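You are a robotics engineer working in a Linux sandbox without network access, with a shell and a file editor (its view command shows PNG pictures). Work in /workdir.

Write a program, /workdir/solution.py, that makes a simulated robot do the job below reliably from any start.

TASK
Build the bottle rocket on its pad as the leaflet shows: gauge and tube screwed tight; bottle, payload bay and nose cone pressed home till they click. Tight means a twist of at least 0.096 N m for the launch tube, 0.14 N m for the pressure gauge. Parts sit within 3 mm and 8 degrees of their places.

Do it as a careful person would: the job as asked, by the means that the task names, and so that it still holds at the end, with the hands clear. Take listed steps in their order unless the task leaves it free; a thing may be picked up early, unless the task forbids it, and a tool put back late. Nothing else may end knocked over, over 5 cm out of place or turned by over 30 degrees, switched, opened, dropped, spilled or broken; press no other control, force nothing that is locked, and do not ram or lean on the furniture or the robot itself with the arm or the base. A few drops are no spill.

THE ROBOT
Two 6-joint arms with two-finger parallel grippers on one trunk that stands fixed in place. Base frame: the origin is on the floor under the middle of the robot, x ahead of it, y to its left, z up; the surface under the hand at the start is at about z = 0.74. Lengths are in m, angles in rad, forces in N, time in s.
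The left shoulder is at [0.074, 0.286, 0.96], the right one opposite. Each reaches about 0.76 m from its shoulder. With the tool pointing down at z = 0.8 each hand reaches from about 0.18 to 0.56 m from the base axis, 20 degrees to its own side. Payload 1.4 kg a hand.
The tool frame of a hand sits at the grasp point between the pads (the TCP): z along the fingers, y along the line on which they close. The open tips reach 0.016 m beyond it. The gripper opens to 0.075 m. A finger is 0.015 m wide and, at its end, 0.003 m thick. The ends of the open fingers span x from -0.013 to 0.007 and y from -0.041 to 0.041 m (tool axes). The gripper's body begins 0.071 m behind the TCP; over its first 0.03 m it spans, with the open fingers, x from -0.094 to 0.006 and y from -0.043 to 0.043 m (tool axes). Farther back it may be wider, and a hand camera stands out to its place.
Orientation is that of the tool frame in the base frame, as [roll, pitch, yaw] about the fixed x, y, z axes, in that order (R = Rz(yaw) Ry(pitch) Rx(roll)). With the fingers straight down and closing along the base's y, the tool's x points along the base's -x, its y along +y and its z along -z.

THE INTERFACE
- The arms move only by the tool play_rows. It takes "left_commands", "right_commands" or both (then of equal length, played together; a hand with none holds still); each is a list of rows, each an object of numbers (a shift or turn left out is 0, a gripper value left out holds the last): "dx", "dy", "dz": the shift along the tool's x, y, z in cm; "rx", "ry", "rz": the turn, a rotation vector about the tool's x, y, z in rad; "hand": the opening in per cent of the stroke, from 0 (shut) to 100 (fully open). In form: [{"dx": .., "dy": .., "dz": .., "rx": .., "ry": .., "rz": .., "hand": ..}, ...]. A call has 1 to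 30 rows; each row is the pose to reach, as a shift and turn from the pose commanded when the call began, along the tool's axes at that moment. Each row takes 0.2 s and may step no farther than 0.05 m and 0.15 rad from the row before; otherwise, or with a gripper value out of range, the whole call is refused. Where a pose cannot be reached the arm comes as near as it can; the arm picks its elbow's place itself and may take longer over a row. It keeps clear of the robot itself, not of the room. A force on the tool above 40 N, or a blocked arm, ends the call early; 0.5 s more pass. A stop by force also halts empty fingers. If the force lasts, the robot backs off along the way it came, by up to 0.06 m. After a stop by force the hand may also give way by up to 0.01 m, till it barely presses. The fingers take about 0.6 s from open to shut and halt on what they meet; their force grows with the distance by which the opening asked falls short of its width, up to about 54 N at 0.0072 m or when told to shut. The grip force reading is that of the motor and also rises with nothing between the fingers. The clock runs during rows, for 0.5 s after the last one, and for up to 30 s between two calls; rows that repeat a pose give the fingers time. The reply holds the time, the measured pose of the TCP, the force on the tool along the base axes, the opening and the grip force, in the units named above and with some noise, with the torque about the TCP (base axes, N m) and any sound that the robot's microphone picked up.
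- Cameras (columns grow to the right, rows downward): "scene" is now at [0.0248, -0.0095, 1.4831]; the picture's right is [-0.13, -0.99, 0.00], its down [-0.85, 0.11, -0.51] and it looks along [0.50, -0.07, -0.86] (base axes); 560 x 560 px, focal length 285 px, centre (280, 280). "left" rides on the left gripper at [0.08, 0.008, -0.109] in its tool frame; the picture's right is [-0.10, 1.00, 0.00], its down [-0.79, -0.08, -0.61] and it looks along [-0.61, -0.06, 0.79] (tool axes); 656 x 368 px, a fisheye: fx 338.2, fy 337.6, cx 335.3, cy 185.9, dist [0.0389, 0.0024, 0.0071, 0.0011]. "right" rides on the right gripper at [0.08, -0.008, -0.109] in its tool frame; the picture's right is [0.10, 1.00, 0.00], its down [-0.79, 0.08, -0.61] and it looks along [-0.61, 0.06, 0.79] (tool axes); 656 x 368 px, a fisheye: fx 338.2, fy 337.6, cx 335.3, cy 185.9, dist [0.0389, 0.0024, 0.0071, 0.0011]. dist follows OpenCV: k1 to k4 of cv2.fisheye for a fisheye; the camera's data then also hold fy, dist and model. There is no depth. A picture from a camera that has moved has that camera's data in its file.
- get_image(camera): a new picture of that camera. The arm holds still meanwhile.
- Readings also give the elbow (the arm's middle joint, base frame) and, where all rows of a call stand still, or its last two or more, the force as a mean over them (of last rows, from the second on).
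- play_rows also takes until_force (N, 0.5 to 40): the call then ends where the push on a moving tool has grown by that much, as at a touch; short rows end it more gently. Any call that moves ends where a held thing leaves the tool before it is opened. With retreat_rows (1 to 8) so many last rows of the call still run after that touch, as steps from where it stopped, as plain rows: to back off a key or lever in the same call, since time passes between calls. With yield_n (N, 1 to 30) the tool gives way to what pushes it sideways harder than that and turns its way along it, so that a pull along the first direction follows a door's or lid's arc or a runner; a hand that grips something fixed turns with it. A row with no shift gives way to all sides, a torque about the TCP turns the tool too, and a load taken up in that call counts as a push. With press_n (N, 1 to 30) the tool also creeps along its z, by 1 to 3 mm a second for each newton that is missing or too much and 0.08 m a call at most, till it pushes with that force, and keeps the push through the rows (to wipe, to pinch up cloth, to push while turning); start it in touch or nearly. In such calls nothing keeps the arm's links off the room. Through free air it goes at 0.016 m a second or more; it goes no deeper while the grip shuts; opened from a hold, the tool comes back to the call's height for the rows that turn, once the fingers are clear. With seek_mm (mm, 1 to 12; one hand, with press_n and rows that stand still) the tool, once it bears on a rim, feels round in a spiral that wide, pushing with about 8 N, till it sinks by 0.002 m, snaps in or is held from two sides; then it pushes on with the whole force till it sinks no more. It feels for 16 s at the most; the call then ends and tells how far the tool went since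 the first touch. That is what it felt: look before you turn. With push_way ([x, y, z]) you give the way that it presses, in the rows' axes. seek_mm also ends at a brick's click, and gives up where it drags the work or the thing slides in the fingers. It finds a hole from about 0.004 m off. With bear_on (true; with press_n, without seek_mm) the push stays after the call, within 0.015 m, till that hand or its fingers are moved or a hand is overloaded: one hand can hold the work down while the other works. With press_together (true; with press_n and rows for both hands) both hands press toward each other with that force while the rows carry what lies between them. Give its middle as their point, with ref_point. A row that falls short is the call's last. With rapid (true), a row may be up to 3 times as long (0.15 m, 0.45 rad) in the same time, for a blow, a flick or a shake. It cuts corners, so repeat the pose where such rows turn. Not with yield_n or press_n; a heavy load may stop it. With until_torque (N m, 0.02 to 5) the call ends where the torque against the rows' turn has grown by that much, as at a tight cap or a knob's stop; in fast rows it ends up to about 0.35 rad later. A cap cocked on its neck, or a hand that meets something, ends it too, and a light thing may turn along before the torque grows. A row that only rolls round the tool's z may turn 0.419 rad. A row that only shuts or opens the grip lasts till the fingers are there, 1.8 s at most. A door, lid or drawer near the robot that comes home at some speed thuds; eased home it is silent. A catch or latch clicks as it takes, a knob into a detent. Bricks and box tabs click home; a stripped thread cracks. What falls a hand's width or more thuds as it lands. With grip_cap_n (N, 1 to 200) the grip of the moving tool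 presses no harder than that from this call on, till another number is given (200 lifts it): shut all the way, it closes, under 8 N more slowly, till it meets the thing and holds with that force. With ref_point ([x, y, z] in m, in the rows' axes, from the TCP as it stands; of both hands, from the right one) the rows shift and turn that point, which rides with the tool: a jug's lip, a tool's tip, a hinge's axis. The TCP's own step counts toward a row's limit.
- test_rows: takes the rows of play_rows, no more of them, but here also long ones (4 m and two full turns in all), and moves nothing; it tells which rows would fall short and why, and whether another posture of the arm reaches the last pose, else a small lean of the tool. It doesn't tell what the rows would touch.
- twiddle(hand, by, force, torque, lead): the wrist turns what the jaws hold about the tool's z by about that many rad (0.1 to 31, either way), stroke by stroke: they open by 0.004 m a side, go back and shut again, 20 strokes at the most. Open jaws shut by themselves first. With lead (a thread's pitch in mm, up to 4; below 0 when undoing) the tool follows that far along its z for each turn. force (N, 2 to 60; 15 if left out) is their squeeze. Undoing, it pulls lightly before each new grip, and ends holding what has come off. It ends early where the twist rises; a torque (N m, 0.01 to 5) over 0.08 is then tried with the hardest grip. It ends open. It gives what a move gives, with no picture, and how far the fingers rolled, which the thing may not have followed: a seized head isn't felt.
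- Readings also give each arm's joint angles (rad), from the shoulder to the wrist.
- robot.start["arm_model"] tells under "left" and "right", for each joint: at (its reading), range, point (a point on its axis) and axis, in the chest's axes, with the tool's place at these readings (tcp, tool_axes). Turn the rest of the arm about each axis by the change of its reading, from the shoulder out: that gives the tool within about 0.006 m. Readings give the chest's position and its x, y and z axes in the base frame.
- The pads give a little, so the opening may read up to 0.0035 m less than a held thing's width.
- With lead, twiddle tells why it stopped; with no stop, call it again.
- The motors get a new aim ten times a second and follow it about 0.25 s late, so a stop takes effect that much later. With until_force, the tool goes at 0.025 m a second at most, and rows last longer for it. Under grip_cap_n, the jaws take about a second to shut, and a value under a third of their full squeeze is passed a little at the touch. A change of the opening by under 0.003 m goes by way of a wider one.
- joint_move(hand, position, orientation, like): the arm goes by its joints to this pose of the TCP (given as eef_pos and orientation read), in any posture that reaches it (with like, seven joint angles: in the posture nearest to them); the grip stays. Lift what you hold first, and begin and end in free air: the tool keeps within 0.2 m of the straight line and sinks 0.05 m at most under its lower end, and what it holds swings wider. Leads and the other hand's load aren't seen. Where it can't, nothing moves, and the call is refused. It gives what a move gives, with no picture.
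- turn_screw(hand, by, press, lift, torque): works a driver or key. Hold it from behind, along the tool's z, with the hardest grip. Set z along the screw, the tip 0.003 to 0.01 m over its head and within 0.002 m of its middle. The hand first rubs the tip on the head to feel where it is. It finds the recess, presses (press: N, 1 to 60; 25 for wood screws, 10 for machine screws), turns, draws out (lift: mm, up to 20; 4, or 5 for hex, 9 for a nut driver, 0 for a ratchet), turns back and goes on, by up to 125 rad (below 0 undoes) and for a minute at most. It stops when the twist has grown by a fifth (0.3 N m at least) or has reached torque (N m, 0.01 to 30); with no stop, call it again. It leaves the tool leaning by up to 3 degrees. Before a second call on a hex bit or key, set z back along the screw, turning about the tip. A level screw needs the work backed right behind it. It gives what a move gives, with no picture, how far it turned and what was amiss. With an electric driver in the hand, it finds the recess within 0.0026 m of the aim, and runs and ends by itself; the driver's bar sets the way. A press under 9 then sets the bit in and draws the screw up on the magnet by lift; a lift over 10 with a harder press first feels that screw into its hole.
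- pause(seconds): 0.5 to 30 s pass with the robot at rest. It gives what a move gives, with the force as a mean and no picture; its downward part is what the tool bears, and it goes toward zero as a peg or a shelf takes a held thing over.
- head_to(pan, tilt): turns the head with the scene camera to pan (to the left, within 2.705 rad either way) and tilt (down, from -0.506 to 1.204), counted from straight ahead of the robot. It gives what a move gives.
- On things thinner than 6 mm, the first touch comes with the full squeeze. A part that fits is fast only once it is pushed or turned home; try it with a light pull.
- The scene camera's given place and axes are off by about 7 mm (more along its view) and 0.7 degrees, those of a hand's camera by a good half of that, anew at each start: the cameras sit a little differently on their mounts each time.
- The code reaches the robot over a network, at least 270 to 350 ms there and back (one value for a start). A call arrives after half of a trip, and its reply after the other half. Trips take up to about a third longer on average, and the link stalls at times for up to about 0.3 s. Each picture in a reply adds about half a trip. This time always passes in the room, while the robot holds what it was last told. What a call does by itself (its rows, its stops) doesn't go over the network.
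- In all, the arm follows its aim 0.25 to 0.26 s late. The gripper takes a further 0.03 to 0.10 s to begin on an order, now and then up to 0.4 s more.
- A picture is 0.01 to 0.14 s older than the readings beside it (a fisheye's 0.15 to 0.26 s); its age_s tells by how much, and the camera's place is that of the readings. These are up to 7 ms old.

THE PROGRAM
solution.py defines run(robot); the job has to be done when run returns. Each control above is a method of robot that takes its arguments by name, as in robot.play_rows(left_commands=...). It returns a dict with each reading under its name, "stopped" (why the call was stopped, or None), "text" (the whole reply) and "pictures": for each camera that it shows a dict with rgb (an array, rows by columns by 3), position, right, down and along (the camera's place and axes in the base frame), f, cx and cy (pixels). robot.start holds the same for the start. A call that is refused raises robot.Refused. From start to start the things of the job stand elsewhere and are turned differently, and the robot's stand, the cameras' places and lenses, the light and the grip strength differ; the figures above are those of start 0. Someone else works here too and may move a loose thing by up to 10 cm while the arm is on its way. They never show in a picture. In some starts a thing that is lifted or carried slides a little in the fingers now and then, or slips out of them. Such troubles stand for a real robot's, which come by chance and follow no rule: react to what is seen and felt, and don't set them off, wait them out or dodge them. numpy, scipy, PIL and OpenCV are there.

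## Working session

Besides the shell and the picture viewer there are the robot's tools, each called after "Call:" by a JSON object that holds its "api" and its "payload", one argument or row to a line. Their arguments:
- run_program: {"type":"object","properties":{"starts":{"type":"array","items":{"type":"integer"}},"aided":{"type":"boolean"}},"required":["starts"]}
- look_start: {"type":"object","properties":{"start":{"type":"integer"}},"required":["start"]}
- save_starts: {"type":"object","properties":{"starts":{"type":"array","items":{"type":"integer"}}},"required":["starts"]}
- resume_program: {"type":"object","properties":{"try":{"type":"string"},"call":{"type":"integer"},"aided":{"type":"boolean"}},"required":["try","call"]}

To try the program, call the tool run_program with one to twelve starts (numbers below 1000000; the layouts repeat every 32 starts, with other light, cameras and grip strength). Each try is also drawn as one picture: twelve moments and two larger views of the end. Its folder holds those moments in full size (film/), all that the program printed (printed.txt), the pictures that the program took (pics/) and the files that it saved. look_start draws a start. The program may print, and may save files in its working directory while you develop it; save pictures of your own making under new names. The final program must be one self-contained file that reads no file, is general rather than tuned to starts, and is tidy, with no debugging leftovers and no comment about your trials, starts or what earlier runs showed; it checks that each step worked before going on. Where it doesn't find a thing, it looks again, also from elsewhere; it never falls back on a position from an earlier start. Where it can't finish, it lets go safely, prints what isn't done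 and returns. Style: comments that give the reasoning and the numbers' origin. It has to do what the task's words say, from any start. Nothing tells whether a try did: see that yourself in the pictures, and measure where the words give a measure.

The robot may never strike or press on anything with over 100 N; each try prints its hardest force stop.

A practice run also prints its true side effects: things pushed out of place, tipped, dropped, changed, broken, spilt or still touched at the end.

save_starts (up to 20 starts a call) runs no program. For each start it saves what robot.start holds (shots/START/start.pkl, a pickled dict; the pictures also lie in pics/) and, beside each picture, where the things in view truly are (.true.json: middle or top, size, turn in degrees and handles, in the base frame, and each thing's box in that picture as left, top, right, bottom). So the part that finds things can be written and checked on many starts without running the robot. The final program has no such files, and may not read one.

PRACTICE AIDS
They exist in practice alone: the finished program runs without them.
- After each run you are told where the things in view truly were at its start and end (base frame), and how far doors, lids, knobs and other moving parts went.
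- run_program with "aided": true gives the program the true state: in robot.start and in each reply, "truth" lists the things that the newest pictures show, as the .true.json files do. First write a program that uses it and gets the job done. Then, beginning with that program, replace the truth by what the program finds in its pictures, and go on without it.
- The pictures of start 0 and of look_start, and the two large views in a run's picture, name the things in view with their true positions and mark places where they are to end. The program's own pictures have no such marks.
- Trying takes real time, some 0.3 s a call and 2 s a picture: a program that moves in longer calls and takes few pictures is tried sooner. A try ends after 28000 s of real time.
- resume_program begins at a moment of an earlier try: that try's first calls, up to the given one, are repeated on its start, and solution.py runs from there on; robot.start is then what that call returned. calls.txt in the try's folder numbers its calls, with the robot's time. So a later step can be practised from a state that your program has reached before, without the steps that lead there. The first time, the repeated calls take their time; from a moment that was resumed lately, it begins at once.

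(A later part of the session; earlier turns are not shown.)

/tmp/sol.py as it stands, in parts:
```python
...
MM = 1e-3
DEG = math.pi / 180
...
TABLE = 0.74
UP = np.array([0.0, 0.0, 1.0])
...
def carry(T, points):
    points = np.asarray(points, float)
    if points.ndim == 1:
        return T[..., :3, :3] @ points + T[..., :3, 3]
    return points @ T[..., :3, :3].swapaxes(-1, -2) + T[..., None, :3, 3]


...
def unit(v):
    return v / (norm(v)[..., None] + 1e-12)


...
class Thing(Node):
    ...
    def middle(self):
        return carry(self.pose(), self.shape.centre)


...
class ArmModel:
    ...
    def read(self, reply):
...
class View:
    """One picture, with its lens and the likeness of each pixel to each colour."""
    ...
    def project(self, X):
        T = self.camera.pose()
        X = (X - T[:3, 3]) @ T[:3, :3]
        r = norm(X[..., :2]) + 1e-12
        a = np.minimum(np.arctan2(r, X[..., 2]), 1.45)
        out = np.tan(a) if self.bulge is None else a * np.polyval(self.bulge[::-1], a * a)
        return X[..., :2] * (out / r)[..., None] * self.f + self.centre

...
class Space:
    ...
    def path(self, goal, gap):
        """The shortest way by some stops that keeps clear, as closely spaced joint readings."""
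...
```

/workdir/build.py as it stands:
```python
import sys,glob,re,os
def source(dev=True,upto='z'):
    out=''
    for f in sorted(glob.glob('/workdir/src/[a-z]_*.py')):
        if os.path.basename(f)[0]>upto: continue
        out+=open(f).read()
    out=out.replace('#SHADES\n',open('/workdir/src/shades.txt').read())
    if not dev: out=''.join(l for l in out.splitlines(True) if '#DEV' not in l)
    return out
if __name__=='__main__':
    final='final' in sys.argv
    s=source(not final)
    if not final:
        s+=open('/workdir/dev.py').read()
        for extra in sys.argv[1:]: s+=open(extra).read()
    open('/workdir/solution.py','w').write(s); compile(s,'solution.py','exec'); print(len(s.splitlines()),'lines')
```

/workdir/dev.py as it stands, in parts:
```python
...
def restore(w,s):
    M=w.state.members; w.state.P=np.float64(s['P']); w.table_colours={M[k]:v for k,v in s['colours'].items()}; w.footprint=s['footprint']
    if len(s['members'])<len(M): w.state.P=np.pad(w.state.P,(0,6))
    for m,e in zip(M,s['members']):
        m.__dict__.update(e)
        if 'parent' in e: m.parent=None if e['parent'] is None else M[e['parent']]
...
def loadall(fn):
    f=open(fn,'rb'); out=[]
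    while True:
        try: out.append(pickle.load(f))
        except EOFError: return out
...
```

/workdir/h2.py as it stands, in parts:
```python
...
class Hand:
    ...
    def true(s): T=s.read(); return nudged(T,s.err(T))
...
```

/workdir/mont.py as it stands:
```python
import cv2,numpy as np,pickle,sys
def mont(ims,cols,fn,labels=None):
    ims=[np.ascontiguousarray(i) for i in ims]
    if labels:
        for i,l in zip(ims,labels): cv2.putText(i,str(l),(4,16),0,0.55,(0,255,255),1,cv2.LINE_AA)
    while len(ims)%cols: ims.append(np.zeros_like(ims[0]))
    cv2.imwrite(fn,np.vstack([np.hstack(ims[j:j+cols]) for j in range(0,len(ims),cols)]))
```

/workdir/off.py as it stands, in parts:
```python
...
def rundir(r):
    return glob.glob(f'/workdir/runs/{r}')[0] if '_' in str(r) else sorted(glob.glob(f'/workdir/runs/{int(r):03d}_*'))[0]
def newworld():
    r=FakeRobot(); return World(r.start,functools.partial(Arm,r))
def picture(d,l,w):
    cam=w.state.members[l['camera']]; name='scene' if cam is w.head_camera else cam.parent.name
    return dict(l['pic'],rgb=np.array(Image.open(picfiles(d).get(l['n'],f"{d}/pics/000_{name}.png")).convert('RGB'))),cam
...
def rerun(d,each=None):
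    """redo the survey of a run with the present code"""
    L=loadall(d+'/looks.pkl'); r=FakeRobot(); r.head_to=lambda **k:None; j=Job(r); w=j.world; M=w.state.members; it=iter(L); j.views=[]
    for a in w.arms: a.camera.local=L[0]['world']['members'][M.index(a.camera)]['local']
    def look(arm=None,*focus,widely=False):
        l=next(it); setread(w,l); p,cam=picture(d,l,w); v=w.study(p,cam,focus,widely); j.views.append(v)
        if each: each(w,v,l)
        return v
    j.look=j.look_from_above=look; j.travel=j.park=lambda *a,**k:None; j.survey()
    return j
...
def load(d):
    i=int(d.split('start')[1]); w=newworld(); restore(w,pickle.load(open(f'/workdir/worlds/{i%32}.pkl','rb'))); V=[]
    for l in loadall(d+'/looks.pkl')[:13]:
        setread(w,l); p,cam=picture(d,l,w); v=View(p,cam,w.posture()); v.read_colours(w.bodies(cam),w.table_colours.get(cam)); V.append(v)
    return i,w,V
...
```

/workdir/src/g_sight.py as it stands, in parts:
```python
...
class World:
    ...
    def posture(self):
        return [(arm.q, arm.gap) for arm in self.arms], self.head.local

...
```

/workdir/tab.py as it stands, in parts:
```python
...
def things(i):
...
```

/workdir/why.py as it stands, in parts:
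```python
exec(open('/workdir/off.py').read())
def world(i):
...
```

```bash
cd /workdir && awk -F'[][]' '$2>=235 && $2<=345' runs/029_start7/log.txt | cut -c1-230 | head -70
```

```text
[235] look l | tube 0.67 e[10.1  3.2  0.2] t0/0
[235] confirm tube [0.1 0.1 0.3] lean 0.1
[235] mark
[235] === seal
[235] leg 4.4 left tilt 50 goal
[237] look l | seal 0.92 e[11.9  2.4 -0.4] t0/0
[245] look l | seal 0.95 e[11.9  2.4 -0.4] t0/0
[250] gap 30.8
[252] look l | seal 0.39 e[11.2  2.2  2.5] t9/0
[252] leg 2.6 left tilt 57 goal
[254] look l | seal 0.08 e[-227.2  -48.9  144.4] t0/0 | tube 0.32 e[10.2  2.9  0.1] t0/0
[256] helper worth 2.9 far 0.25
[258] look l | seal 0.04 e[-228.5  -50.7  129.4] t0/0 | tube 0.41 e[10.3  2.9  0.2] t0/0
[259] look r | seal -0.26 e[-228.5  -50.7  129.4] t0/0 | tube 0.68 e[10.4  2.7  0.1] t0/0
[262] look l | seal 0.05 e[-226.9  -51.1  126.6] t0/0 | tube 0.42 e[10.4  2.7  0.1] t0/0
[263] look r | seal -0.46 e[-226.9  -51.1  126.6] t0/0 | tube 0.72 e[10.5  2.6  0.1] t0/0
[269] aligned seal in 7 aside [0. 0. 0.] miss [1.2 0.5] turn [ 0.1 -0.1  0. ] h 81.8
[270]   to 72.0 h 74.4 off [ 0.8  0.4 -0.  -0.1 -0.1  0.1] F [ 0.  -0.1  2.1] 
[271]   to 63.0 h 65.5 off [ 1.4 -0.3 -0.  -0.1 -0.1  0.1] F [-1.5  0.4  0.7] 
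[272]   to 54.0 h 55.7 off [ 1.4  0.3 -0.  -0.1 -0.1  0.2] F [-2.1 -0.5  1.5] 
[273]   to 45.0 h 47.4 off [ 1.4 -1.2 -0.  -0.1 -0.1  0. ] F [0.2 0.6 1.5] 
[274]   to 36.0 h 37.6 off [ 0.5 -0.5 -0.  -0.1 -0.   0.1] F [-0.1  0.3  1.1] 
[275]   to 27.0 h 28.6 off [ 1.6 -0.2 -0.  -0.1 -0.   0.2] F [ 1.6 -0.9  1.4] 
[276]   to 18.0 h 20.0 off [ 0.1 -0.8 -0.  -0.1 -0.  -0. ] F [0.  0.9 0.6] 
[277]   to 9.0 h 10.3 off [ 0.3 -1.  -0.  -0.2 -0.1 -0.1] F [-0.9  0.2  1.8] 
[278]   to 5.0 h 5.5 off [-0.1 -0.3 -0.  -0.1  0.1  0.1] F [ 0.5 -0.9  1. ] 
[282] look l | seal -0.10 e[-227.6  -51.4   45.2] t0/0
[283] look r | seal nan e[-227.6  -51.4   45.2] t0/0
[283] confirm seal [ 0.  -0.   2.8] lean 0.0
[283] TROUBLE the seal does not sit in its place
[283] === seal
[283] leg 3.1 left tilt 40 goal
[286] look l | seal -0.18 e[-227.6  -51.3   45.2] t0/0
[286] TROUBLE the seal is not where it was
[286] === seal
[286] leg 3.3 right tilt 30 goal
[289] look r | seal -0.02 e[-227.6  -51.4   45.3] t0/0
[289] TROUBLE the seal is not where it was
[289] === seal
[289] leg 3.2 left tilt 40 goal
[292] look l | seal -0.13 e[-227.7  -51.4   45.3] t0/0
[292] TROUBLE the seal is not where it was
[292] === seal
[292] leg 3.4 right tilt 30 goal
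[295] look r | seal 0.30 e[-227.8  -51.7   35. ] t0/0
[303] look r | seal 0.42 e[-227.7  -51.6   34.4] t0/0
[309] gap 32.6
[310]   >> stopped in row 4 (right hand): the held thing left the tool; the commanded pose is now the measured one
[310] TROUBLE the right arm was stopped: stopped in row 4 (right hand): the held thing left the tool; the commanded pose is now the measured one
[312] look r | seal -0.02 e[-224.8  -51.5   61.2] t0/0
[312] === seal
[314] look r | seal -0.59 e[-223.4  -51.9  141.3] t1/0
[314] TROUBLE the seal does not show between the fingers
[315] === seal
[322] leg 5.4 left tilt 50 goal
[324] look l | seal 0.84 e[ 17.3 -24.5  -0.3] t0/0
[324] TROUBLE the seal has moved
[324] === seal
[324] leg 5.7 left tilt 40 goal
[326] look l | seal nan e[ 23.3 -49.5  -0.3] t0/0
[333] look l | seal nan e[ 23.3 -49.5  -0.3] t0/0
[338] gap 31.4
[340] look l | seal -0.57 e[ 21.4 -49.2  30.4] t0/0
[340] TROUBLE the seal does not show between the fingers
```

```bash
cd /workdir && awk -F'[][]' '$2>=305' runs/029_start6/log.txt | grep -v "look" | cut -c1-150 | head -60;  awk -F'[][]' '$2>=305' runs/029_start6/log.txt | grep "look r" | cut -c1-120 | head -30; echo; awk -F'[][]' '$2>=239 && $2<=456' runs/029_start3/log.txt | cut -c1-130 | grep -v "look r" | head -90
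```

```text
[305] confirm tube [ 0.1 -0.1 -1.1] lean 0.7
[305] mark
[305] === seal
[305] leg 3.2 left tilt 30 goal
[317] gap 30.6
[319] leg 3.0 left tilt 29 goal
[323] helper worth 2.1 far 0.25
[336] aligned seal in 7 aside [0. 0. 0.] miss [-0.3 -0.2] turn [0.1 0.1 0. ] h 84.4
[337]   to 72.0 h 80.4 off [ 0.5 -2.4 -0.  -0.5 -0.5 -0.1] F [ 0.5 -0.4  1.8] 
[351] aligned seal in 7 aside [0. 0. 0.] miss [-1.1  1.6] turn [0.4 0.2 0.1] h 86.1
[352]   to 72.0 h 77.3 off [-0.2 -0.2 -0.  -0.3 -0.1  0.3] F [ 2.2 -2.3  0.6] 
[361] aligned seal in 2 aside [ 0.9 -1.   0. ] miss [0.2 0. ] turn [-0.   0.2 -0.1] h 89.3
[362]   to 72.0 h 79.6 off [-0.4 -0.2  0.  -0.1 -0.1  0. ] F [ 0.3 -0.8  1.2] 
[371] aligned seal in 2 aside [-0.9  1.   0. ] miss [-0.   0.1] turn [-0.1 -0.2 -0. ] h 85.7
[372]   to 72.0 h 78.3 off [ 1.2 -1.9 -0.  -0.3 -0.4 -0. ] F [-0.1  1.   1.5] 
[386] aligned seal in 7 aside [1.  0.9 0. ] miss [-0.4  0.4] turn [ 0.1  0.1 -0. ] h 87.3
[387]   to 72.0 h 80.4 off [ 0.5 -0.6  0.  -0.2 -0.2  0. ] F [ 0.6 -1.3  0.8] 
[401] aligned seal in 7 aside [-1.  -0.9  0. ] miss [-0.2 -0.2] turn [-0.  -0.2 -0.1] h 82.5
[402]   to 72.0 h 77.2 off [ 0.7 -1.  -0.  -0.6 -0.3  0. ] F [ 1.3 -0.5  1.4] 
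[412] aligned seal in 3 aside [ 2.  -0.1  0. ] miss [ 0.1 -0.2] turn [0.1 0.  0. ] h 88.6
[413]   to 72.0 h 80.0 off [0.1 0.  0.  0.1 0.1 0. ] F [ 0.5 -1.1  1.8] 
[426] aligned seal in 6 aside [-0.1 -2.   0. ] miss [0.3 0. ] turn [-0.1 -0.3  0. ] h 83.2
[427]   to 72.0 h 76.1 off [-1.5 -1.4  0.  -0.1  0.1 -0.1] F [-3.7  5.4 -0.4] 
[428]   to 63.0 h 72.6 off [ 0.6 -1.6  0.  -0.4 -0.2 -0.1] F [ 0.2 -1.1  0.5] 
[429]   press h 72.3 off [ 0.1 -1.4  0.  -0.4 -0.2 -0. ] F [-0.4  0.9  0. ] 
[438] aligned seal in 2 aside [0.1 2.  0. ] miss [-0.2 -0.2] turn [ 0.1 -0.  -0.2] h 84.2
[439]   >> stopped in row 3 (left hand): the held thing left the tool; the commanded pose is now the measured one
[439] TROUBLE the left arm was stopped: stopped in row 3 (left hand): the held thing left the tool; the commanded pose is now the measured one
[442] === seal
[443]   >> stopped in row 3 (left hand): the held thing left the tool; the commanded pose is now the measured one
[443] TROUBLE the left arm was stopped: stopped in row 3 (left hand): the held thing left the tool; the commanded pose is now the measured one
[446] === seal
[449] leg 4.5 left tilt 24 goal
[454] helper worth 2.1 far 0.25
[462] aligned seal in 2 aside [0. 0. 0.] miss [0.1 0.3] turn [ 0.1  0.1 -0.1] h 84.8
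[463]   to 72.0 h 76.9 off [ 0.8 -0.7  0.  -0.2 -0.2  0.1] F [ 4.9 -5.4  1.6] 
[464]   to 63.0 h 70.7 off [ 1.5 -1.9  0.  -0.6 -0.5  0.1] F [-6.3  6.2 -0.9] 
[465]   press h 70.6 off [ 1.5 -1.9  0.  -0.4 -0.1  0. ] F [-1.3  0.3  1.5] 
[479] aligned seal in 7 aside [0. 0. 0.] miss [-1.  -0.5] turn [-0.1 -0.2 -0. ] h 77.7
[480]   to 72.0 h 72.6 off [ 0.8 -1.2  0.  -0.6 -0.3 -0.1] F [ 0.5 -0.4 -1. ] 
[481]   to 63.0 h 68.1 off [ 1.9 -2.6  0.  -0.9 -0.5 -0.1] F [ 2.3 -2.7  1.5] 
[482]   press h 67.1 off [ 1.7 -2.3  0.  -0.9 -0.5 -0.2] F [-0.8 -1.   1.7] 
[494]   >> stopped in row 1 (left hand): the held thing left the tool; the commanded pose is now the measured one
[494] TROUBLE the left arm was stopped: stopped in row 1 (left hand): the held thing left the tool; the commanded pose is now the measured one
[497] === seal
[500] TROUBLE the seal does not show between the fingers
[501] === seal
[509] TROUBLE no way to bring the seal to its place
[509] === seal
[509] TROUBLE no way to bring the seal to its place
[509] === seal
[509] TROUBLE no way to bring the seal to its place
[509] === seal
[509] TROUBLE no way to bring the seal to its place
[305] look r | tube 0.51 e[-5.   0.5 -1.5] t1/0
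[326] look r | seal 0.77 e[-4.6 -0.1  0.1] t0/1 | tube 0.60 e[-4.8  0.  -0.2] t0/0
[330] look r | seal 0.74 e[-4.8 -0.5  0. ] t0/1 | tube 0.57 e[-4.7 -0.  -0.1] t0/0
[341] look r | seal 0.78 e[-4.5 -0.3  0.5] t0/1 | tube 0.60 e[-4.7 -0.  -0.1] t0/0
[345] look r | seal 0.76 e[-4.5 -1.   0.8] t0/1 | tube 0.62 e[-4.7 -0.1 -0.1] t0/0
[356] look r | seal 0.76 e[-3.9 -1.2  0.9] t1/2 | tube 0.59 e[-4.7 -0.1 -0. ] t0/0
[360] look r | seal 0.81 e[-4.8 -1.5  1.2] t1/2 | tube 0.59 e[-4.7 -0.1  0. ] t0/0
[366] look r | seal 0.77 e[-4.9 -1.3  1.1] t0/1 | tube 0.61 e[-4.8 -0.2  0.1] t0/0
[370] look r | seal 0.75 e[-3.9 -0.7  0.8] t0/1 | tube 0.63 e[-4.8 -0.2  0.1] t0/0
[376] look r | seal 0.78 e[-3.9 -1.1  1. ] t1/1 | tube 0.59 e[-4.8 -0.3  0.1] t0/0
[380] look r | seal 0.75 e[-4.2 -0.6 -0.3] t1/1 | tube 0.60 e[-4.7 -0.3  0.2] t0/0
[391] look r | seal 0.79 e[-4.4 -1.7  0.9] t0/1 | tube 0.63 e[-4.7 -0.3  0.2] t0/0
[395] look r | seal 0.75 e[-4.5 -1.4  0.4] t0/1 | tube 0.61 e[-4.8 -0.3  0.2] t0/0
[406] look r | seal 0.82 e[-3.7 -1.7 -0. ] t2/6 | tube 0.60 e[-4.8 -0.3  0.2] t0/0
[410] look r | seal 0.85 e[-3.8 -1.2  0.5] t2/6 | tube 0.63 e[-4.8 -0.3  0.3] t0/0
[417] look r | seal 0.84 e[-4.3 -1.7  0.2] t1/5 | tube 0.63 e[-4.8 -0.3  0.3] t0/0
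[421] look r | seal 0.83 e[-4.  -1.6  0.3] t1/5 | tube 0.63 e[-4.8 -0.3  0.3] t0/0
[433] look r | seal 0.63 e[-3.1 -1.8  0.2] t0/16 | tube 0.62 e[-4.8 -0.3  0.3] t0/0
[437] look r | seal 0.64 e[-3.5 -2.   0.3] t0/16 | tube 0.59 e[-4.8 -0.3  0.3] t0/0
[442] look r | seal 0.57 e[-3.  -3.3  1.3] t2/16
[446] look r | seal 0.48 e[-3.4 -2.9  2.5] t1/17
[449] look r | seal 0.34 e[-2.6 -3.   1.2] t2/17
[457] look r | seal 0.25 e[-3.7 -4.1  1.5] t1/15 | tube 0.63 e[-4.9 -0.4  0.3] t1/0
[461] look r | seal 0.36 e[-3.5 -3.   1.9] t1/16 | tube 0.61 e[-4.9 -0.4  0.4] t1/0
[469] look r | seal 0.42 e[-3.6 -2.9  2.3] t0/15 | tube 0.56 e[-4.9 -0.5  0.3] t1/0
[473] look r | seal 0.31 e[-3.  -3.9  0.7] t1/15 | tube 0.62 e[-4.9 -0.5  0.3] t1/0
[486] look r | seal 0.41 e[-2.9 -4.2  1.3] t0/15 | tube 0.60 e[-4.9 -0.5  0.3] t1/0
[490] look r | seal 0.44 e[-2.7 -4.9  2. ] t0/15 | tube 0.58 e[-4.9 -0.5  0.3] t1/0
[497] look r | seal nan e[-3.7 -3.8  6.8] t0/36
[500] look r | seal nan e[-4.4 -3.3 31.7] t1/36

[239] confirm tube [ 0.1 -0.   1.4] lean 0.7
[239] mark
[239] === seal
[239] leg 3.1 right tilt 40 goal
[252] gap 30.4
[254] leg 2.6 right tilt 37 goal
[257]   >> heard: thud
[258] helper worth 2.4 far 0.25
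[260] look l | seal 0.00 e[ 29.7 -24.7 108.9] t0/180 | tube 0.71 e[ 0.2  1.9 -0.4] t0/0
[264] look l | seal nan e[ 30.4 -24.8 105.3] t0/180 | tube 0.74 e[ 0.3  1.9 -0.4] t0/0
[265] TROUBLE the seal does not show between the fingers
[266] === seal
[274] leg 7.9 left tilt 30 goal
[277] look l | seal 0.83 e[-0.3  1.2 -0.3] t0/180
[283] look l | seal 0.75 e[-0.2  1.1 -0.3] t0/180
[289] gap 30.1
[291] look l | seal 0.49 e[-0.3  1.3  0.5] t1/179
[291] leg 3.3 left tilt 30 goal
[293] look l | seal 0.71 e[-0.6  2.2  1.4] t0/180 | tube 0.75 e[ 0.2  1.9 -0.4] t0/0
[295] helper worth 2.4 far 0.25
[297] look l | seal 0.70 e[-0.  2.  1.] t0/180 | tube 0.77 e[ 0.2  1.8 -0.4] t0/0
[301] look l | seal 0.72 e[0.2 1.8 0.4] t0/180 | tube 0.75 e[ 0.1  1.9 -0.4] t0/0
[307] aligned seal in 6 aside [0. 0. 0.] miss [-0.2  0.1] turn [-0.  -0.1  0.1] h 78.3
[308]   to 72.0 h 76.0 off [ 1.8 -1.5 -0.  -0.3 -0.3 -0.1] F [ 1.1 -1.3  1.6] 
[309]   to 63.0 h 72.6 off [ 1.5 -2.3 -0.1 -0.6 -0.6 -0.1] F [-3.5  3.2  2.8] 
[310]   press h 72.6 off [ 1.6 -1.8 -0.1 -0.6 -0.6 -0.1] F [-1.  -1.3  4. ] 
[311]   >> stopped in row 4 (left hand): the held thing left the tool; the commanded pose is now the measured one
[311] TROUBLE the left arm was stopped: stopped in row 4 (left hand): the held thing left the tool; the commanded pose is now the 
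[313] look l | seal 0.06 e[ 3.2  2.5 11.7] t0/152
[314] === seal
[316] look l | seal -0.22 e[ 6.4  2.4 26.2] t0/152
[317] TROUBLE the seal does not show between the fingers
[318] === seal
[351] === aside nose
[351] leg 2.8 right tilt 0 goal
[354] TROUBLE the nose has moved
[354] === seal
[354] leg 7.9 right tilt 20 goal
[366] gap 30.1
[368] leg 3.7 right tilt 20 goal
[372] helper worth 3.0 far 0.2
[374] look l | seal 0.22 e[-0.7  1.1 19. ] t0/152 | tube 0.13 e[ 0.1  1.6 -0.3] t0/0
[378] look l | seal 0.16 e[-0.4  2.9 11.6] t0/152 | tube 0.18 e[ 0.1  1.6 -0.3] t0/0
[381] aligned seal in 3 aside [0. 0. 0.] miss [0.2 0.1] turn [ 0.2 -0.1 -0. ] h 80.8
[382]   to 72.0 h 75.3 off [ 0.1  0.5  0.  -0.1 -0.2 -0. ] F [6.4 0.4 1.8] 
[383]   to 63.0 h 70.1 off [ 0.7  0.7 -0.   0.1 -0.3  0. ] F [7.1 0.4 3. ] 
[384]   press h 68.7 off [ 1.2 -0.5  0.1 -0.2 -0.2 -0.1] F [-1.9 -1.   2.2] 
[387] look l | seal 0.23 e[-2.1  0.9  9.5] t1/146 | tube 0.22 e[ 0.1  1.6 -0.3] t0/0
[391] look l | seal 0.21 e[-1.4  2.5  7.3] t0/146 | tube 0.20 e[ 0.1  1.5 -0.3] t0/0
[398] aligned seal in 7 aside [0. 0. 0.] miss [-1.2 -0.6] turn [-0.2  0.2 -0. ] h 80.3
[399]   to 72.0 h 72.6 off [-0.5  0.3 -0.1  0.2 -0.1  0.1] F [2.5 0.5 0.7] 
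[400]   to 63.0 h 71.7 off [-0.6  0.6 -0.3  1.  -0.3  0.1] F [ 2.5 -0.8  3.6] 
[401]   press h 69.9 off [-0.5 -0.4  0.1 -0.1 -0.6  0.3] F [-6.1 -0.9  2.9] 
[402]   press h 70.0 off [-0.2 -0.6  0.1 -0.1 -0.5  0.2] F [-2.1 -0.5  2.7] 
[405] look l | seal 0.27 e[0.5 0.8 9.8] t0/150 | tube 0.20 e[ 0.1  1.5 -0.3] t0/0
[409] look l | seal 0.27 e[-0.3  0.9  8.5] t0/150 | tube 0.19 e[ 0.1  1.5 -0.4] t0/0
[412] aligned seal in 3 aside [ 0.3 -1.4  0. ] miss [-0.2 -0.1] turn [0.2 0.2 0.1] h 80.1
[413]   to 72.0 h 71.3 off [-0.6 -1.2  0.1 -0.2 -0.1 -0.1] F [-9.3 -2.3 -0.8] 
[414]   to 63.0 h 69.7 off [ 0.2 -0.1  0.   0.  -0.5 -0.1] F [2.4 1.5 2.1] 
[415]   press h 68.4 off [ 0.5 -1.1  0.1 -0.3 -0.4  0.2] F [-3.3 -0.6  2.6] 
[418] look l | seal 0.24 e[-0.3 -0.9  8.1] t0/149 | tube 0.19 e[ 0.1  1.4 -0.4] t0/0
[422] look l | seal 0.21 e[-0.7  3.1  9.4] t0/149 | tube 0.19 e[ 0.2  1.4 -0.4] t0/0
[427] aligned seal in 5 aside [-0.3  1.4  0. ] miss [0.4 0. ] turn [-0.1 -0.  -0. ] h 78.8
[428]   to 72.0 h 71.2 off [-0.1  0.4 -0.   0.2 -0.2 -0. ] F [-5.  -2.4  0.5] 
[429]   to 63.0 h 68.7 off [ 0.3  1.2 -0.1  0.4 -0.5  0.1] F [-4.8 -2.5  2.2] 
[430]   press h 67.5 off [ 1.3 -0.7  0.1 -0.2 -0.6 -0.1] F [-1.6 -0.8  1.8] 
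[433] look l | seal 0.16 e[-3.1  4.3  8.9] t0/144 | tube 0.20 e[ 0.2  1.4 -0.4] t0/0
[437] look l | seal 0.17 e[ 1.3  3.4 10.1] t0/144 | tube 0.23 e[ 0.2  1.4 -0.4] t0/0
[444] aligned seal in 7 aside [1.4 0.3 0. ] miss [-0.7  0.6] turn [ 0.  -0.   0.1] h 77.2
[445]   to 72.0 h 71.4 off [ 0.4 -0.1  0.  -0.  -0.1 -0.1] F [8.6 2.3 1.8] 
[446]   to 63.0 h 67.5 off [ 0.   1.5 -0.1  0.2 -0.3  0.1] F [3.  0.7 2.3] 
[447]   to 54.0 h 63.4 off [ 0.9  2.9 -0.2  0.9 -0.7  0.1] F [ 0.9 -0.3  2. ] 
[448]   press h 48.2 off [-1.2 -5.7  0.7 -2.5 -0.  -0.1] F [-2.2 -1.1  0.6] 
[449]   press h 33.6 off [-1.3 -5.3  0.7 -2.4  0.  -0. ] F [-1.6 -0.4 -0.1] 
[450]   press h 19.9 off [-0.8 -6.2  0.7 -2.4 -0.  -0.1] F [0.1 1.  0.3] 
[451]   press h 5.0 off [-1.7 -6.2  0.7 -2.4 -0.  -0.1] F [-0.3  0.3  0.2] 
[455] look l | seal nan e[ -2.9   2.3 -72.5] t0/139
[456] confirm seal [0.  0.  0.7] lean 0.0
[456] mark
[456] === collar
[456] leg 2.6 right tilt 30 goal
```

```bash
cd /workdir && export OMP_NUM_THREADS=1 OPENBLAS_NUM_THREADS=1; cat > raw.py <<'EOF'
# raw crops centred on a thing: raw.py kind half zoom cols RUN:n,n ...
exec(open('/workdir/off.py').read())
kind,half,zoom,cols=sys.argv[1],int(sys.argv[2]),float(sys.argv[3]),int(sys.argv[4]); ims=[]
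for a in sys.argv[5:]:
    r,ns=a.split(':'); d=rundir(r); L={l['n']:l for l in loadall(d+'/looks.pkl')}
    for n in map(int,ns.split(',')):
        w=newworld(); restore(w,L[n]['world']); p,cam=picture(d,L[n],w); v=View(p,cam,w.posture())
        t=w.parts[kind] if kind in w.parts else w.state.members[L[n]['focus'][0]]
        u=v.project(t.middle()); im=cv2.getRectSubPix(p['rgb'][:,:,::-1].copy(),(2*half,2*half),tuple(map(float,u)))
        im=cv2.resize((255*(im/255.)**.7).astype(np.uint8),None,fx=zoom,fy=zoom,interpolation=cv2.INTER_CUBIC); cv2.putText(im,f'{r[-2:]}:{n}',(4,16),0,.55,(0,255,0),2); ims.append(im)
ims+=[ims[0]*0]*(-len(ims)%cols)
cv2.imwrite('v/a.png',np.vstack([np.hstack(ims[k:k+cols]) for k in range(0,len(ims),cols)]))
EOF
python3 raw.py seal 60 2.7 4 029_start2:252,256,262,263 029_start7:245,252,254,259 029_start8:260,270,283,284
```

```text
(no output)
```

View /workdir/v/a.png

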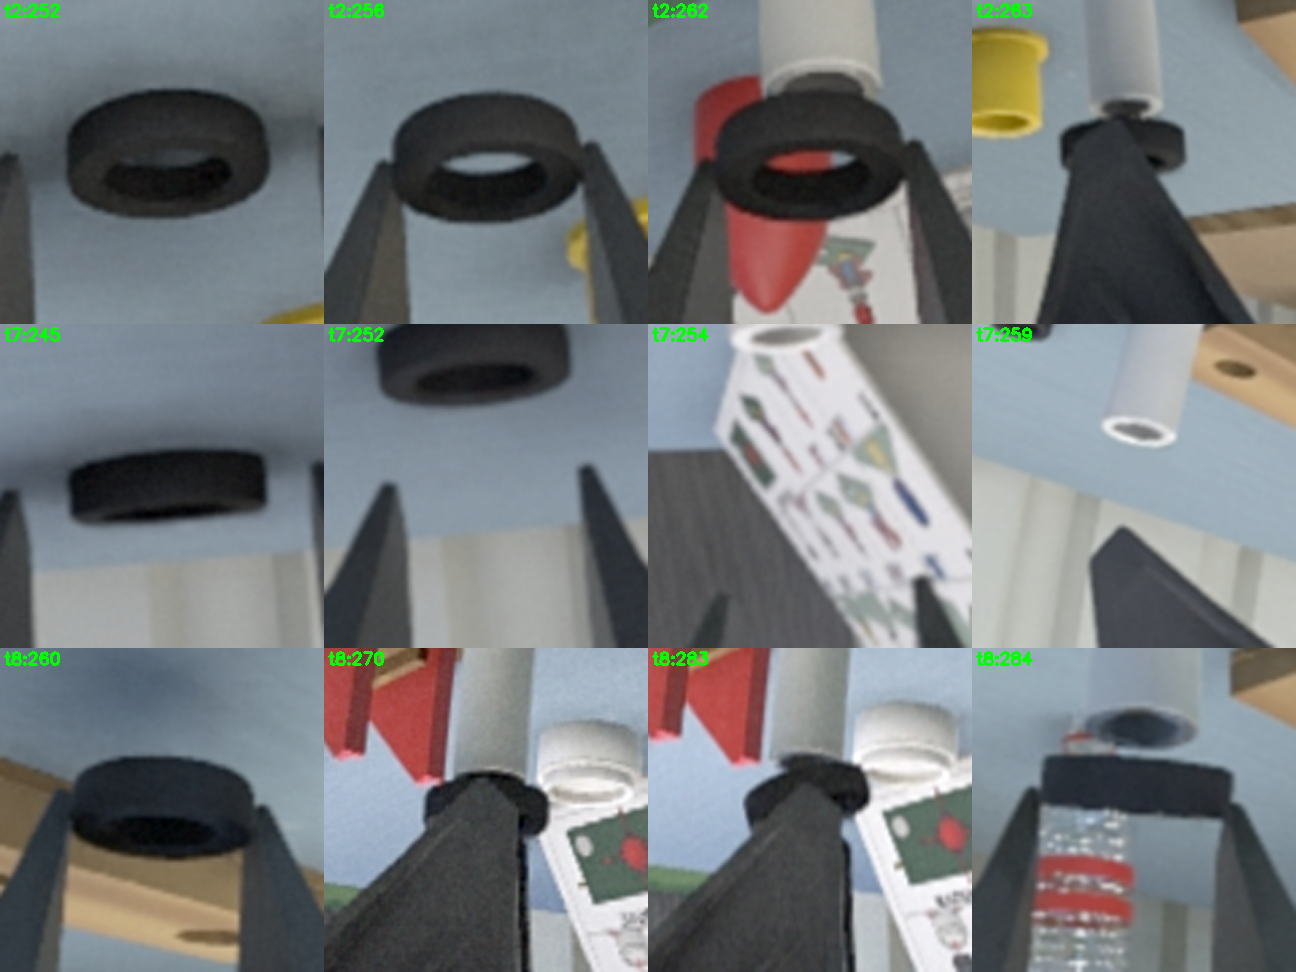

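```bash
cd /workdir && export OMP_NUM_THREADS=1 OPENBLAS_NUM_THREADS=1; cat > an3.py <<'EOF'
exec(open('/workdir/off.py').read())
for d in sorted(glob.glob('runs/02[89]_*')):
    if not os.path.exists(d+'/moves.pkl'): continue
    M=loadall(d+'/moves.pkl'); L=loadall(d+'/looks.pkl')
    for k,m in enumerate(M):
        if m['opt'].get('grip_cap_n')==4:
            l=[l for l in L if l['n']<m['n']][-1]; e=l['world']['members'][l['focus'][0]]
            if e['kind']!='seal' or e['parent'] is not None: continue
            T=m['tool']; tips=carry(T,np.array([(6.6,0,15),(-5.7,0,15)])*MM); c=e['local'][:3,3]; f=unit(np.cross(T[:3,1],UP))
            print(d[5:],m['n'],'tilt %.0f'%(math.acos(-T[2,2])/DEG),'tips z',(tips[:,2]-TABLE)*1e3,'fwd',(tips-c)@f*1e3,'gap %.1f'%(m['gap']*1e3),[round(x['gap']*1e3,1) for x in M[k+1:k+12] if x['arm']==m['arm']],'F',m['force'].round(0))
EOF
python3 an3.py; grep -n -A12 "^ *254 \|^254" runs/029_start2/calls.txt | cut -c1-200 | head -5;  python3 raw.py seal 60 2.7 4 029_start3:254,291,297,313 029_start6:319,326,433,497 028_start2:$(grep -A3 "gap 3[01]" runs/028_start2/printed.txt | grep look | head -1 | tr -d '[' | cut -d']' -f1)
```

```text
028_start2 236 tilt 40 tips z [1.24 9.21] fwd [0.32 9.69] gap 31.1 [np.float64(31.1), np.float64(31.1), np.float64(31.1), np.float64(31.1), np.float64(31.1), np.float64(31.1), np.float64(31.1), np.float64(31.1), np.float64(31.1), np.float64(31.1)] F [-0.  2.  4.]
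028_start4 280 tilt 40 tips z [1.21 9.14] fwd [0.36 9.77] gap 31.4 [np.float64(31.4), np.float64(31.2), np.float64(49.1), np.float64(49.1), np.float64(49.1), np.float64(49.1)] F [-1.  0.  4.]
028_start4 327 tilt 20 tips z [ 1.1 -3.2] fwd [-10.62   0.91] gap 30.2 [np.float64(30.2), np.float64(30.2), np.float64(49.1), np.float64(49.1), np.float64(49.1), np.float64(49.1), np.float64(49.1), np.float64(49.1), np.float64(49.1)] F [-1. -0. -0.]
028_start4 379 tilt 20 tips z [ 2.4  -1.84] fwd [-7.9   3.65] gap 30.0 [np.float64(30.1), np.float64(30.1), np.float64(49.1), np.float64(49.1), np.float64(49.1), np.float64(49.1), np.float64(49.1), np.float64(49.1), np.float64(49.1)] F [-2.  4.  6.]
029_start2 254 tilt 31 tips z [1.68 7.97] fwd [ 0.4  10.97] gap 30.2 [np.float64(30.2), np.float64(30.2), np.float64(30.2), np.float64(30.2), np.float64(30.2), np.float64(30.2), np.float64(30.2), np.float64(30.2), np.float64(30.2), np.float64(30.5)] F [-0. -1.  1.]
029_start2 380 tilt 30 tips z [ 5.94 -0.28] fwd [-11.02  -0.41] gap 30.0 [np.float64(30.0), np.float64(30.0), np.float64(49.0), np.float64(49.0), np.float64(49.0), np.float64(49.0)] F [ 1. -0. -0.]
029_start2 425 tilt 30 tips z [6.74 0.56] fwd [-11.03  -0.4 ] gap 30.0 [np.float64(30.0), np.float64(30.0), np.float64(49.0), np.float64(49.0), np.float64(49.0), np.float64(49.0)] F [1. 0. 0.]
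029_start2 471 tilt 30 tips z [ 5.7  -0.46] fwd [-9.19  1.46] gap 30.0 [np.float64(30.0), np.float64(30.0), np.float64(49.0), np.float64(49.0), np.float64(49.0), np.float64(49.0)] F [ 0. -0.  0.]
029_start2 517 tilt 21 tips z [ 1.53 -2.78] fwd [-10.43   1.09] gap 30.0 [np.float64(30.0), np.float64(30.0), np.float64(49.0), np.float64(49.0), np.float64(49.0), np.float64(49.0), np.float64(49.0), np.float64(49.0), np.float64(49.0)] F [-1. -1. -0.]
029_start2 568 tilt 20 tips z [5.03 0.83] fwd [-10.5    1.06] gap 30.8 [np.float64(30.8), np.float64(30.8), np.float64(48.7)] F [-1. -0.  1.]
029_start3 252 tilt 40 tips z [1.64 9.6 ] fwd [0.46 9.84] gap 30.4 [np.float64(30.4), np.float64(30.4), np.float64(30.1), np.float64(30.1), np.float64(30.1), np.float64(30.1), np.float64(49.3), np.float64(49.3)] F [0. 0. 1.]
029_start3 289 tilt 30 tips z [23.18 29.36] fwd [-1.59  9.04] gap 30.1 [np.float64(30.1), np.float64(30.1), np.float64(30.1), np.float64(30.1), np.float64(30.1), np.float64(30.1), np.float64(30.1), np.float64(30.1), np.float64(30.4), np.float64(30.1)] F [ 2. -2. -0.]
029_start3 366 tilt 20 tips z [4.52 0.3 ] fwd [-8.17  3.38] gap 30.1 [np.float64(30.1), np.float64(30.1), np.float64(30.1), np.float64(30.1), np.float64(30.1), np.float64(30.1), np.float64(30.1), np.float64(30.1), np.float64(30.1), np.float64(30.1)] F [-0. -1. -0.]
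029_start6 317 tilt 31 tips z [2.01 8.28] fwd [ 1.25 11.83] gap 30.6 [np.float64(30.6), np.float64(30.6), np.float64(30.6), np.float64(30.6), np.float64(30.6), np.float64(30.6), np.float64(30.6), np.float64(30.6), np.float64(30.6), np.float64(30.6)] F [-2.  1.  1.]
029_start7 250 tilt 50 tips z [ 1.64 11.05] fwd [0.06 7.98] gap 30.8 [np.float64(30.2), np.float64(30.2), np.float64(30.2), np.float64(30.2), np.float64(30.2), np.float64(30.2), np.float64(30.2), np.float64(30.2), np.float64(30.2), np.float64(30.2)] F [-0.  0.  1.]
029_start7 338 tilt 41 tips z [1.54 9.54] fwd [0.49 9.83] gap 31.4 [np.float64(30.9), np.float64(49.0)] F [ 1. -0. -0.]
029_start8 258 tilt 40 tips z [1.79 9.73] fwd [-0.59  8.81] gap 30.0 [np.float64(30.0), np.float64(30.0), np.float64(30.0), np.float64(30.0), np.float64(30.0), np.float64(30.0), np.float64(30.0), np.float64(30.0), np.float64(30.0), np.float64(30.0)] F [-1. -1. -1.]
029_start8 347 tilt 20 tips z [ 3.68 -0.54] fwd [-8.92  2.63] gap 29.5 [np.float64(29.5), np.float64(29.5), np.float64(29.5), np.float64(29.5), np.float64(48.5), np.float64(48.5), np.float64(48.5)] F [ 1. -1.  0.]
029_start8 402 tilt 30 tips z [ 5.73 -0.42] fwd [-8.16  2.48] gap 30.7 [np.float64(30.7), np.float64(30.7), np.float64(48.7), np.float64(48.7), np.float64(48.7), np.float64(48.7), np.float64(48.7), np.float64(48.7)] F [ 0. -0.  0.]
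029_start8 450 tilt 30 tips z [1.25 7.38] fwd [-1.78  8.88] gap 29.8 [np.float64(29.8), np.float64(29.8), np.float64(48.7), np.float64(48.7), np.float64(48.7), np.float64(48.7), np.float64(48.7), np.float64(48.7)] F [-0.  1.  0.]
029_start8 496 tilt 30 tips z [6.2  0.01] fwd [-10.92  -0.3 ] gap 29.8 [np.float64(29.8), np.float64(29.8), np.float64(48.7), np.float64(48.7), np.float64(48.7), np.float64(48.7), np.float64(48.7), np.float64(48.7)] F [ 0. -0.  0.]
029_start8 545 tilt 20 tips z [5.88 1.71] fwd [-8.18  3.39] gap 31.0 [np.float64(31.0), np.float64(31.0), np.float64(49.0)] F [ 2. -2.  6.]
254:254 506.0 s play_rows
255-255 507.7 s play_rows
256-256 508.1 s get_image
257-257 510.6 s play_rows
258-258 511.0 s get_image
```

View /workdir/v/a.png

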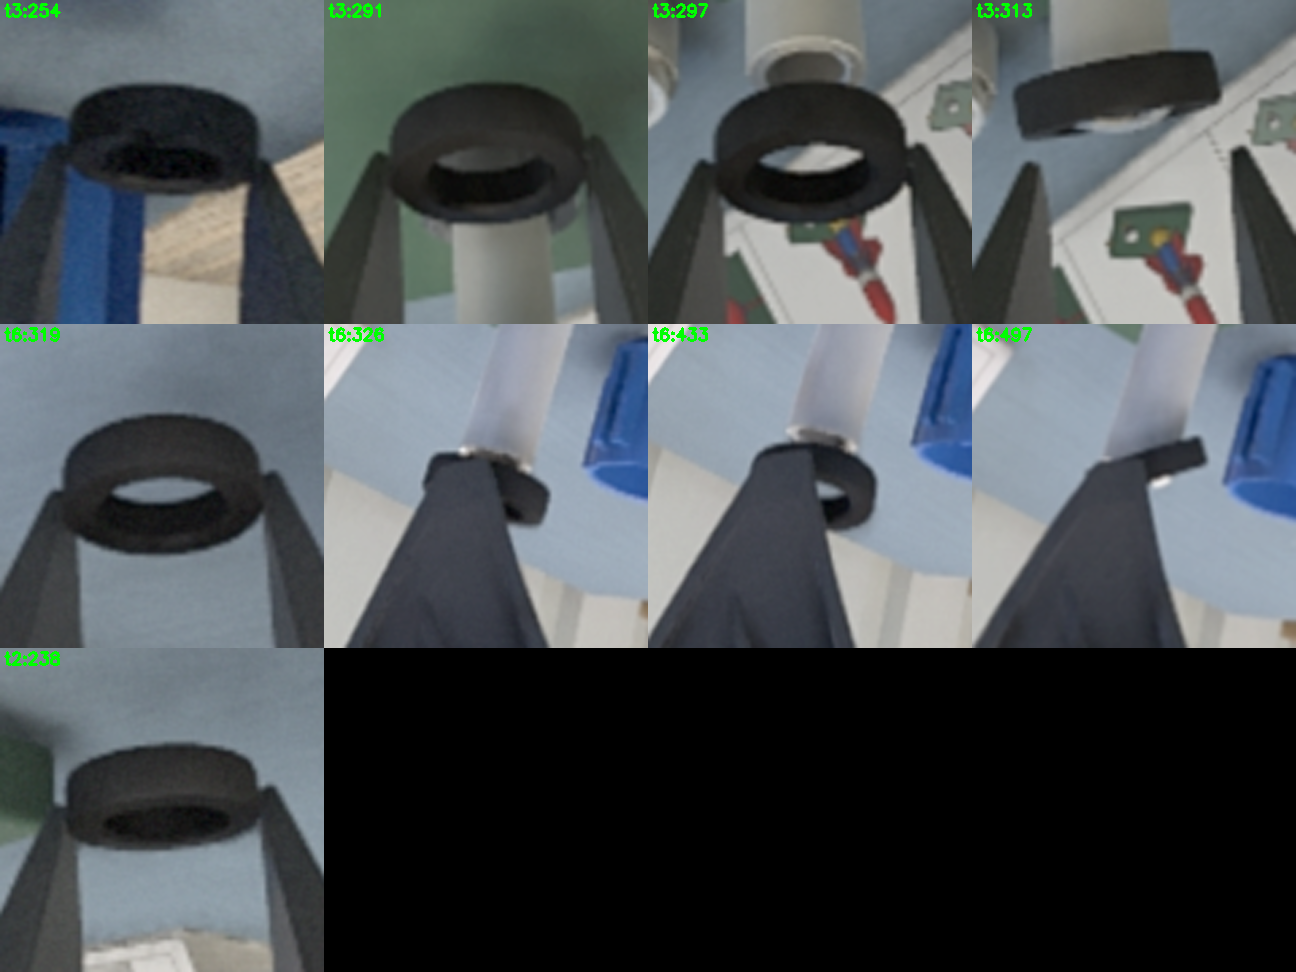

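```bash
cd /workdir && ls runs | tr '\n' ' '; grep -il "seal" runs/*/printed.txt | tr '\n' ' '; echo; for f in runs/0{1,2}*/printed.txt; do grep -H -B3 -A1 "gap [23][0-9]\." $f | grep -A4 seal | grep "gap" | head -2; done | head -30; python3 - <<'EOF'
import pickle
s=pickle.load(open('/workdir/shots/0/start.pkl','rb')); print(s.keys())
import json,glob
for t in json.load(open(glob.glob('/workdir/shots/0/pics/*scene*.true.json')[0]))[:40] if isinstance(json.load(open(glob.glob('/workdir/shots/0/pics/*scene*.true.json')[0])),list) else []:
    if 'seal' in t['name'] or 'tube' in t['name']: print(t)
EOF
```

```text
002_start1 004_start0 005_start0 006_start0 007_start0 007_start4 008_start4 009_start4 010_start4 011_start4 012_start4 013_start4 014_start4 015_start4 016_start4 017_start4 018_start4 019_start4 020_start4 021_start4 022_start4 022_start7 023_start0 023_start1 023_start2 024_start1 024_start11 024_start14 024_start17 024_start22 024_start23 024_start24 024_start28 024_start5 024_start9 025_start4 026_start4 027_start4 027_start9 028_start0 028_start2 028_start4 028_start7 029_start2 029_start3 029_start6 029_start7 029_start8 runs/004_start0/printed.txt runs/007_start0/printed.txt runs/007_start4/printed.txt runs/008_start4/printed.txt runs/014_start4/printed.txt runs/023_start0/printed.txt runs/023_start1/printed.txt runs/023_start2/printed.txt runs/027_start9/printed.txt runs/028_start2/printed.txt runs/028_start4/printed.txt runs/029_start2/printed.txt runs/029_start3/printed.txt runs/029_start6/printed.txt runs/029_start7/printed.txt runs/029_start8/printed.txt 
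runs/028_start2/printed.txt:[236] gap 31.1
runs/028_start4/printed.txt:[280] gap 31.4
runs/028_start4/printed.txt:[327] gap 30.2
dict_keys(['stopped', 'text', 'clock', 'left_eef_pos', 'left_orientation', 'left_wrist_force', 'left_moment', 'left_finger_gap', 'left_gripper_force', 'left_joint angles', 'left_elbow', 'right_eef_pos', 'right_orientation', 'right_wrist_force', 'right_moment', 'right_finger_gap', 'right_gripper_force', 'right_joint angles', 'right_elbow', 'chest position', 'chest axes', 'head pan, tilt', 'pictures', 'arm_model'])
```

```bash
cd /workdir && for r in 004_start0 008_start4 014_start4; do echo "== $r"; grep -i -A6 "seal" runs/$r/printed.txt | cut -c1-200 | head -40; done; python3 - <<'EOF'
import sys; sys.path.insert(0,'/workdir')
import tab
T=tab.things(0)
for k in ('neck seal','launch tube','release collar','rocket bottle','fin can'): print(T[k])
EOF
```

```text
== 004_start0
[{'name': 'launch pad', 'centre': [0.429, -0.077, 0.761], 'size': [0.245, 0.14, 0.042], 'yaw': -82.0, 'tilt': 0, 'foot_top_z': [0.74, 0.782]}, {'name': 'neck seal', 'centre': [0.291, -0.08, 0.744], 's
right go [ 0.58 -0.25  1.  ] err [-2.   2.  -2.2] [0.041  0.3438 0.287 ] F [-5.3, -1.7, -0.8] gap 0.075 None
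right go [ 0.58 -0.4   1.  ] err [-2.1 -2.3 -0.3] [-0.0415 -0.0572 -0.2872] F [-0.8, 0.3, -0.5] gap 0.075 None
right go [ 0.6  -0.25  0.95] err [-2.   4.2  0.8] [-0.1409 -0.1726  0.3853] F [-1.8, -0.9, -0.6] gap 0.075 None
right go [ 0.6  -0.4   0.95] err [-3.7  2.5  2.3] [-0.3261 -0.344  -0.4204] F [-1.5, -0.4, -0.2] gap 0.075 None
== 008_start4
skip seal
left go [0.62 0.45 0.9 ] err [ 0.5 -0.3  5.5] [ 0.35 -0.16 -0.38] F [-1.4, -1.3, -0.1] gap 0.075 
left go [0.62 0.45 0.9 ] err [-0.1 -0.3  3. ] [ 0.17  0.03 -0.14] F [-1.6, -1.1, 0.2] gap 0.056 
left go [0.62 0.45 0.9 ] err [ 0.1 -0.2  3.2] [ 0.17  0.03 -0.14] F [-0.6, 0.1, -0.1] gap 0.0379 
left go [0.62 0.45 0.9 ] err [ 0.1 -0.2  3.1] [ 0.17  0.03 -0.14] F [-0.7, 0.3, -0.3] gap 0.019 
left go [0.62 0.45 0.9 ] err [ 0.1 -0.1  3.1] [ 0.17  0.03 -0.14] F [-0.4, -0.8, 0.6] gap 0.0 
left go [0.36 0.1  0.95] err [ 1.   0.6 -0.2] [ 0.09 -0.4  -0.21] F [-1.6, 0.8, -0.2] gap 0.0748 
== 014_start4
     [('neck seal', [0.559, -0.006, 0.744], 157.0, 0, [0.74, 0.748])]
tilt 0.57
shut p [559.8  -3.4 759.2] yaw -31.9 z [ 27.7 -16.4] F [-3.1, 1.0, 7.7] M [0.13, 0.04, 0.08] gap 0.0239 4.0 | stops so far: 1, the hardest at 40 N
     [('neck seal', [0.402, 0.095, 0.873], 162.0, 6, [0.866, 0.879])]
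     [('neck seal', [0.409, 0.092, 0.875], 162.0, 6, [0.869, 0.881])]
over p [410.2  92.  886.3] yaw -31.0 z [ 26.7 -16. ] F [-1.2, 0.6, -0.2] M [-0.01, 0.01, 0.0] gap 0.0239 3.4 | stops so far: 1, the hardest at 40 N
low p [410.4  90.9 876.4] yaw -31.0 z [ 26.6 -16. ] F [0.0, 1.1, -0.1] M [-0.07, 0.01, -0.05] gap 0.0239 3.4 | stops so far: 1, the hardest at 40 N row 3 (left hand): FORCE; cmd online
     [('neck seal', [0.409, 0.091, 0.866], 162.0, 8, [0.859, 0.872])]
low p [410.7  91.5 876. ] yaw -31.0 z [ 26.7 -16. ] F [-0.6, 0.7, 0.8] M [-0.01, 0.02, -0.02] gap 0.0239 3.6 | stops so far: 1, the hardest at 40 N row 1 (left hand): FORCE; cmd online
     [('neck seal', [0.409, 0.092, 0.865], 162.0, 8, [0.858, 0.872])]
     [('neck seal', [0.409, 0.091, 0.786], 162.0, 0, [0.782, 0.79])]
     [('release collar', [0.281, -0.129, 0.763], 116.0, 0, [0.74, 0.786])]
tilt 0.4
shut p [ 279.  -129.8  779.1] yaw 37.8 z [17.5 13.8] F [-0.5, 0.5, 0.1] M [0.01, 0.02, 0.03] gap 0.0468 10.0 | stops so far: 1, the hardest at 40 N
     [('release collar', [0.411, 0.093, 0.893], 126.0, 0, [0.87, 0.916])]
     [('release collar', [0.409, 0.09, 0.887], 126.0, 0, [0.864, 0.91])]
over p [405.6  89.7 906.1] yaw 48.4 z [14.7 16.6] F [2.4, 1.9, 0.3] M [0.01, 0.04, 0.03] gap 0.0468 10.9 | stops so far: 1, the hardest at 40 N
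--
     [('neck seal', [0.409, 0.092, 0.786], 163.0, 0, [0.782, 0.79])]
     [('fin can', [0.268, 0.211, 0.771], -78.0, 0, [0.74, 0.803])]
-0.5759586531581287 -0.40431140329743476
     [('fin can', [0.268, 0.211, 0.771], -78.0, 0, [0.74, 0.803])]
tilt 0.1
shut p [267.5 210.3 796.2] yaw -33.3 z [ 5.  -3.5] F [-1.2, -1.2, 0.1] M [-0.04, -0.02, -0.02] gap 0.0007 0.0 | stops so far: 1, the hardest at 40 N
     [('fin can', [0.254, 0.26, 0.771], -76.0, 0, [0.74, 0.803])]
{'name': 'neck seal', 'centre': [0.291, -0.08, 0.744], 'size': [0.033, 0.033, 0.008], 'yaw': -3.0, 'tilt': 0, 'foot_top_z': [0.74, 0.748], 'box': [190, 48, 222, 80]}
{'name': 'launch tube', 'centre': [0.534, 0.166, 0.793], 'size': [0.02, 0.02, 0.095], 'yaw': -56.0, 'tilt': 0, 'foot_top_z': [0.746, 0.841], 'box': [415, 198, 428, 242]}
{'name': 'release collar', 'centre': [0.281, 0.035, 0.763], 'size': [0.058, 0.058, 0.046], 'yaw': -34.0, 'tilt': 0, 'foot_top_z': [0.74, 0.786], 'box': [275, 9, 330, 71]}
{'name': 'rocket bottle', 'centre': [0.66, -0.091, 0.809], 'size': [0.053, 0.053, 0.139], 'yaw': -107.0, 'tilt': 0, 'foot_top_z': [0.74, 0.879], 'box': [249, 257, 287, 339]}
{'name': 'fin can', 'centre': [0.348, 0.272, 0.771], 'size': [0.076, 0.076, 0.063], 'yaw': 133.0, 'tilt': 0, 'foot_top_z': [0.74, 0.803], 'box': [476, 45, 556, 121]}
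```

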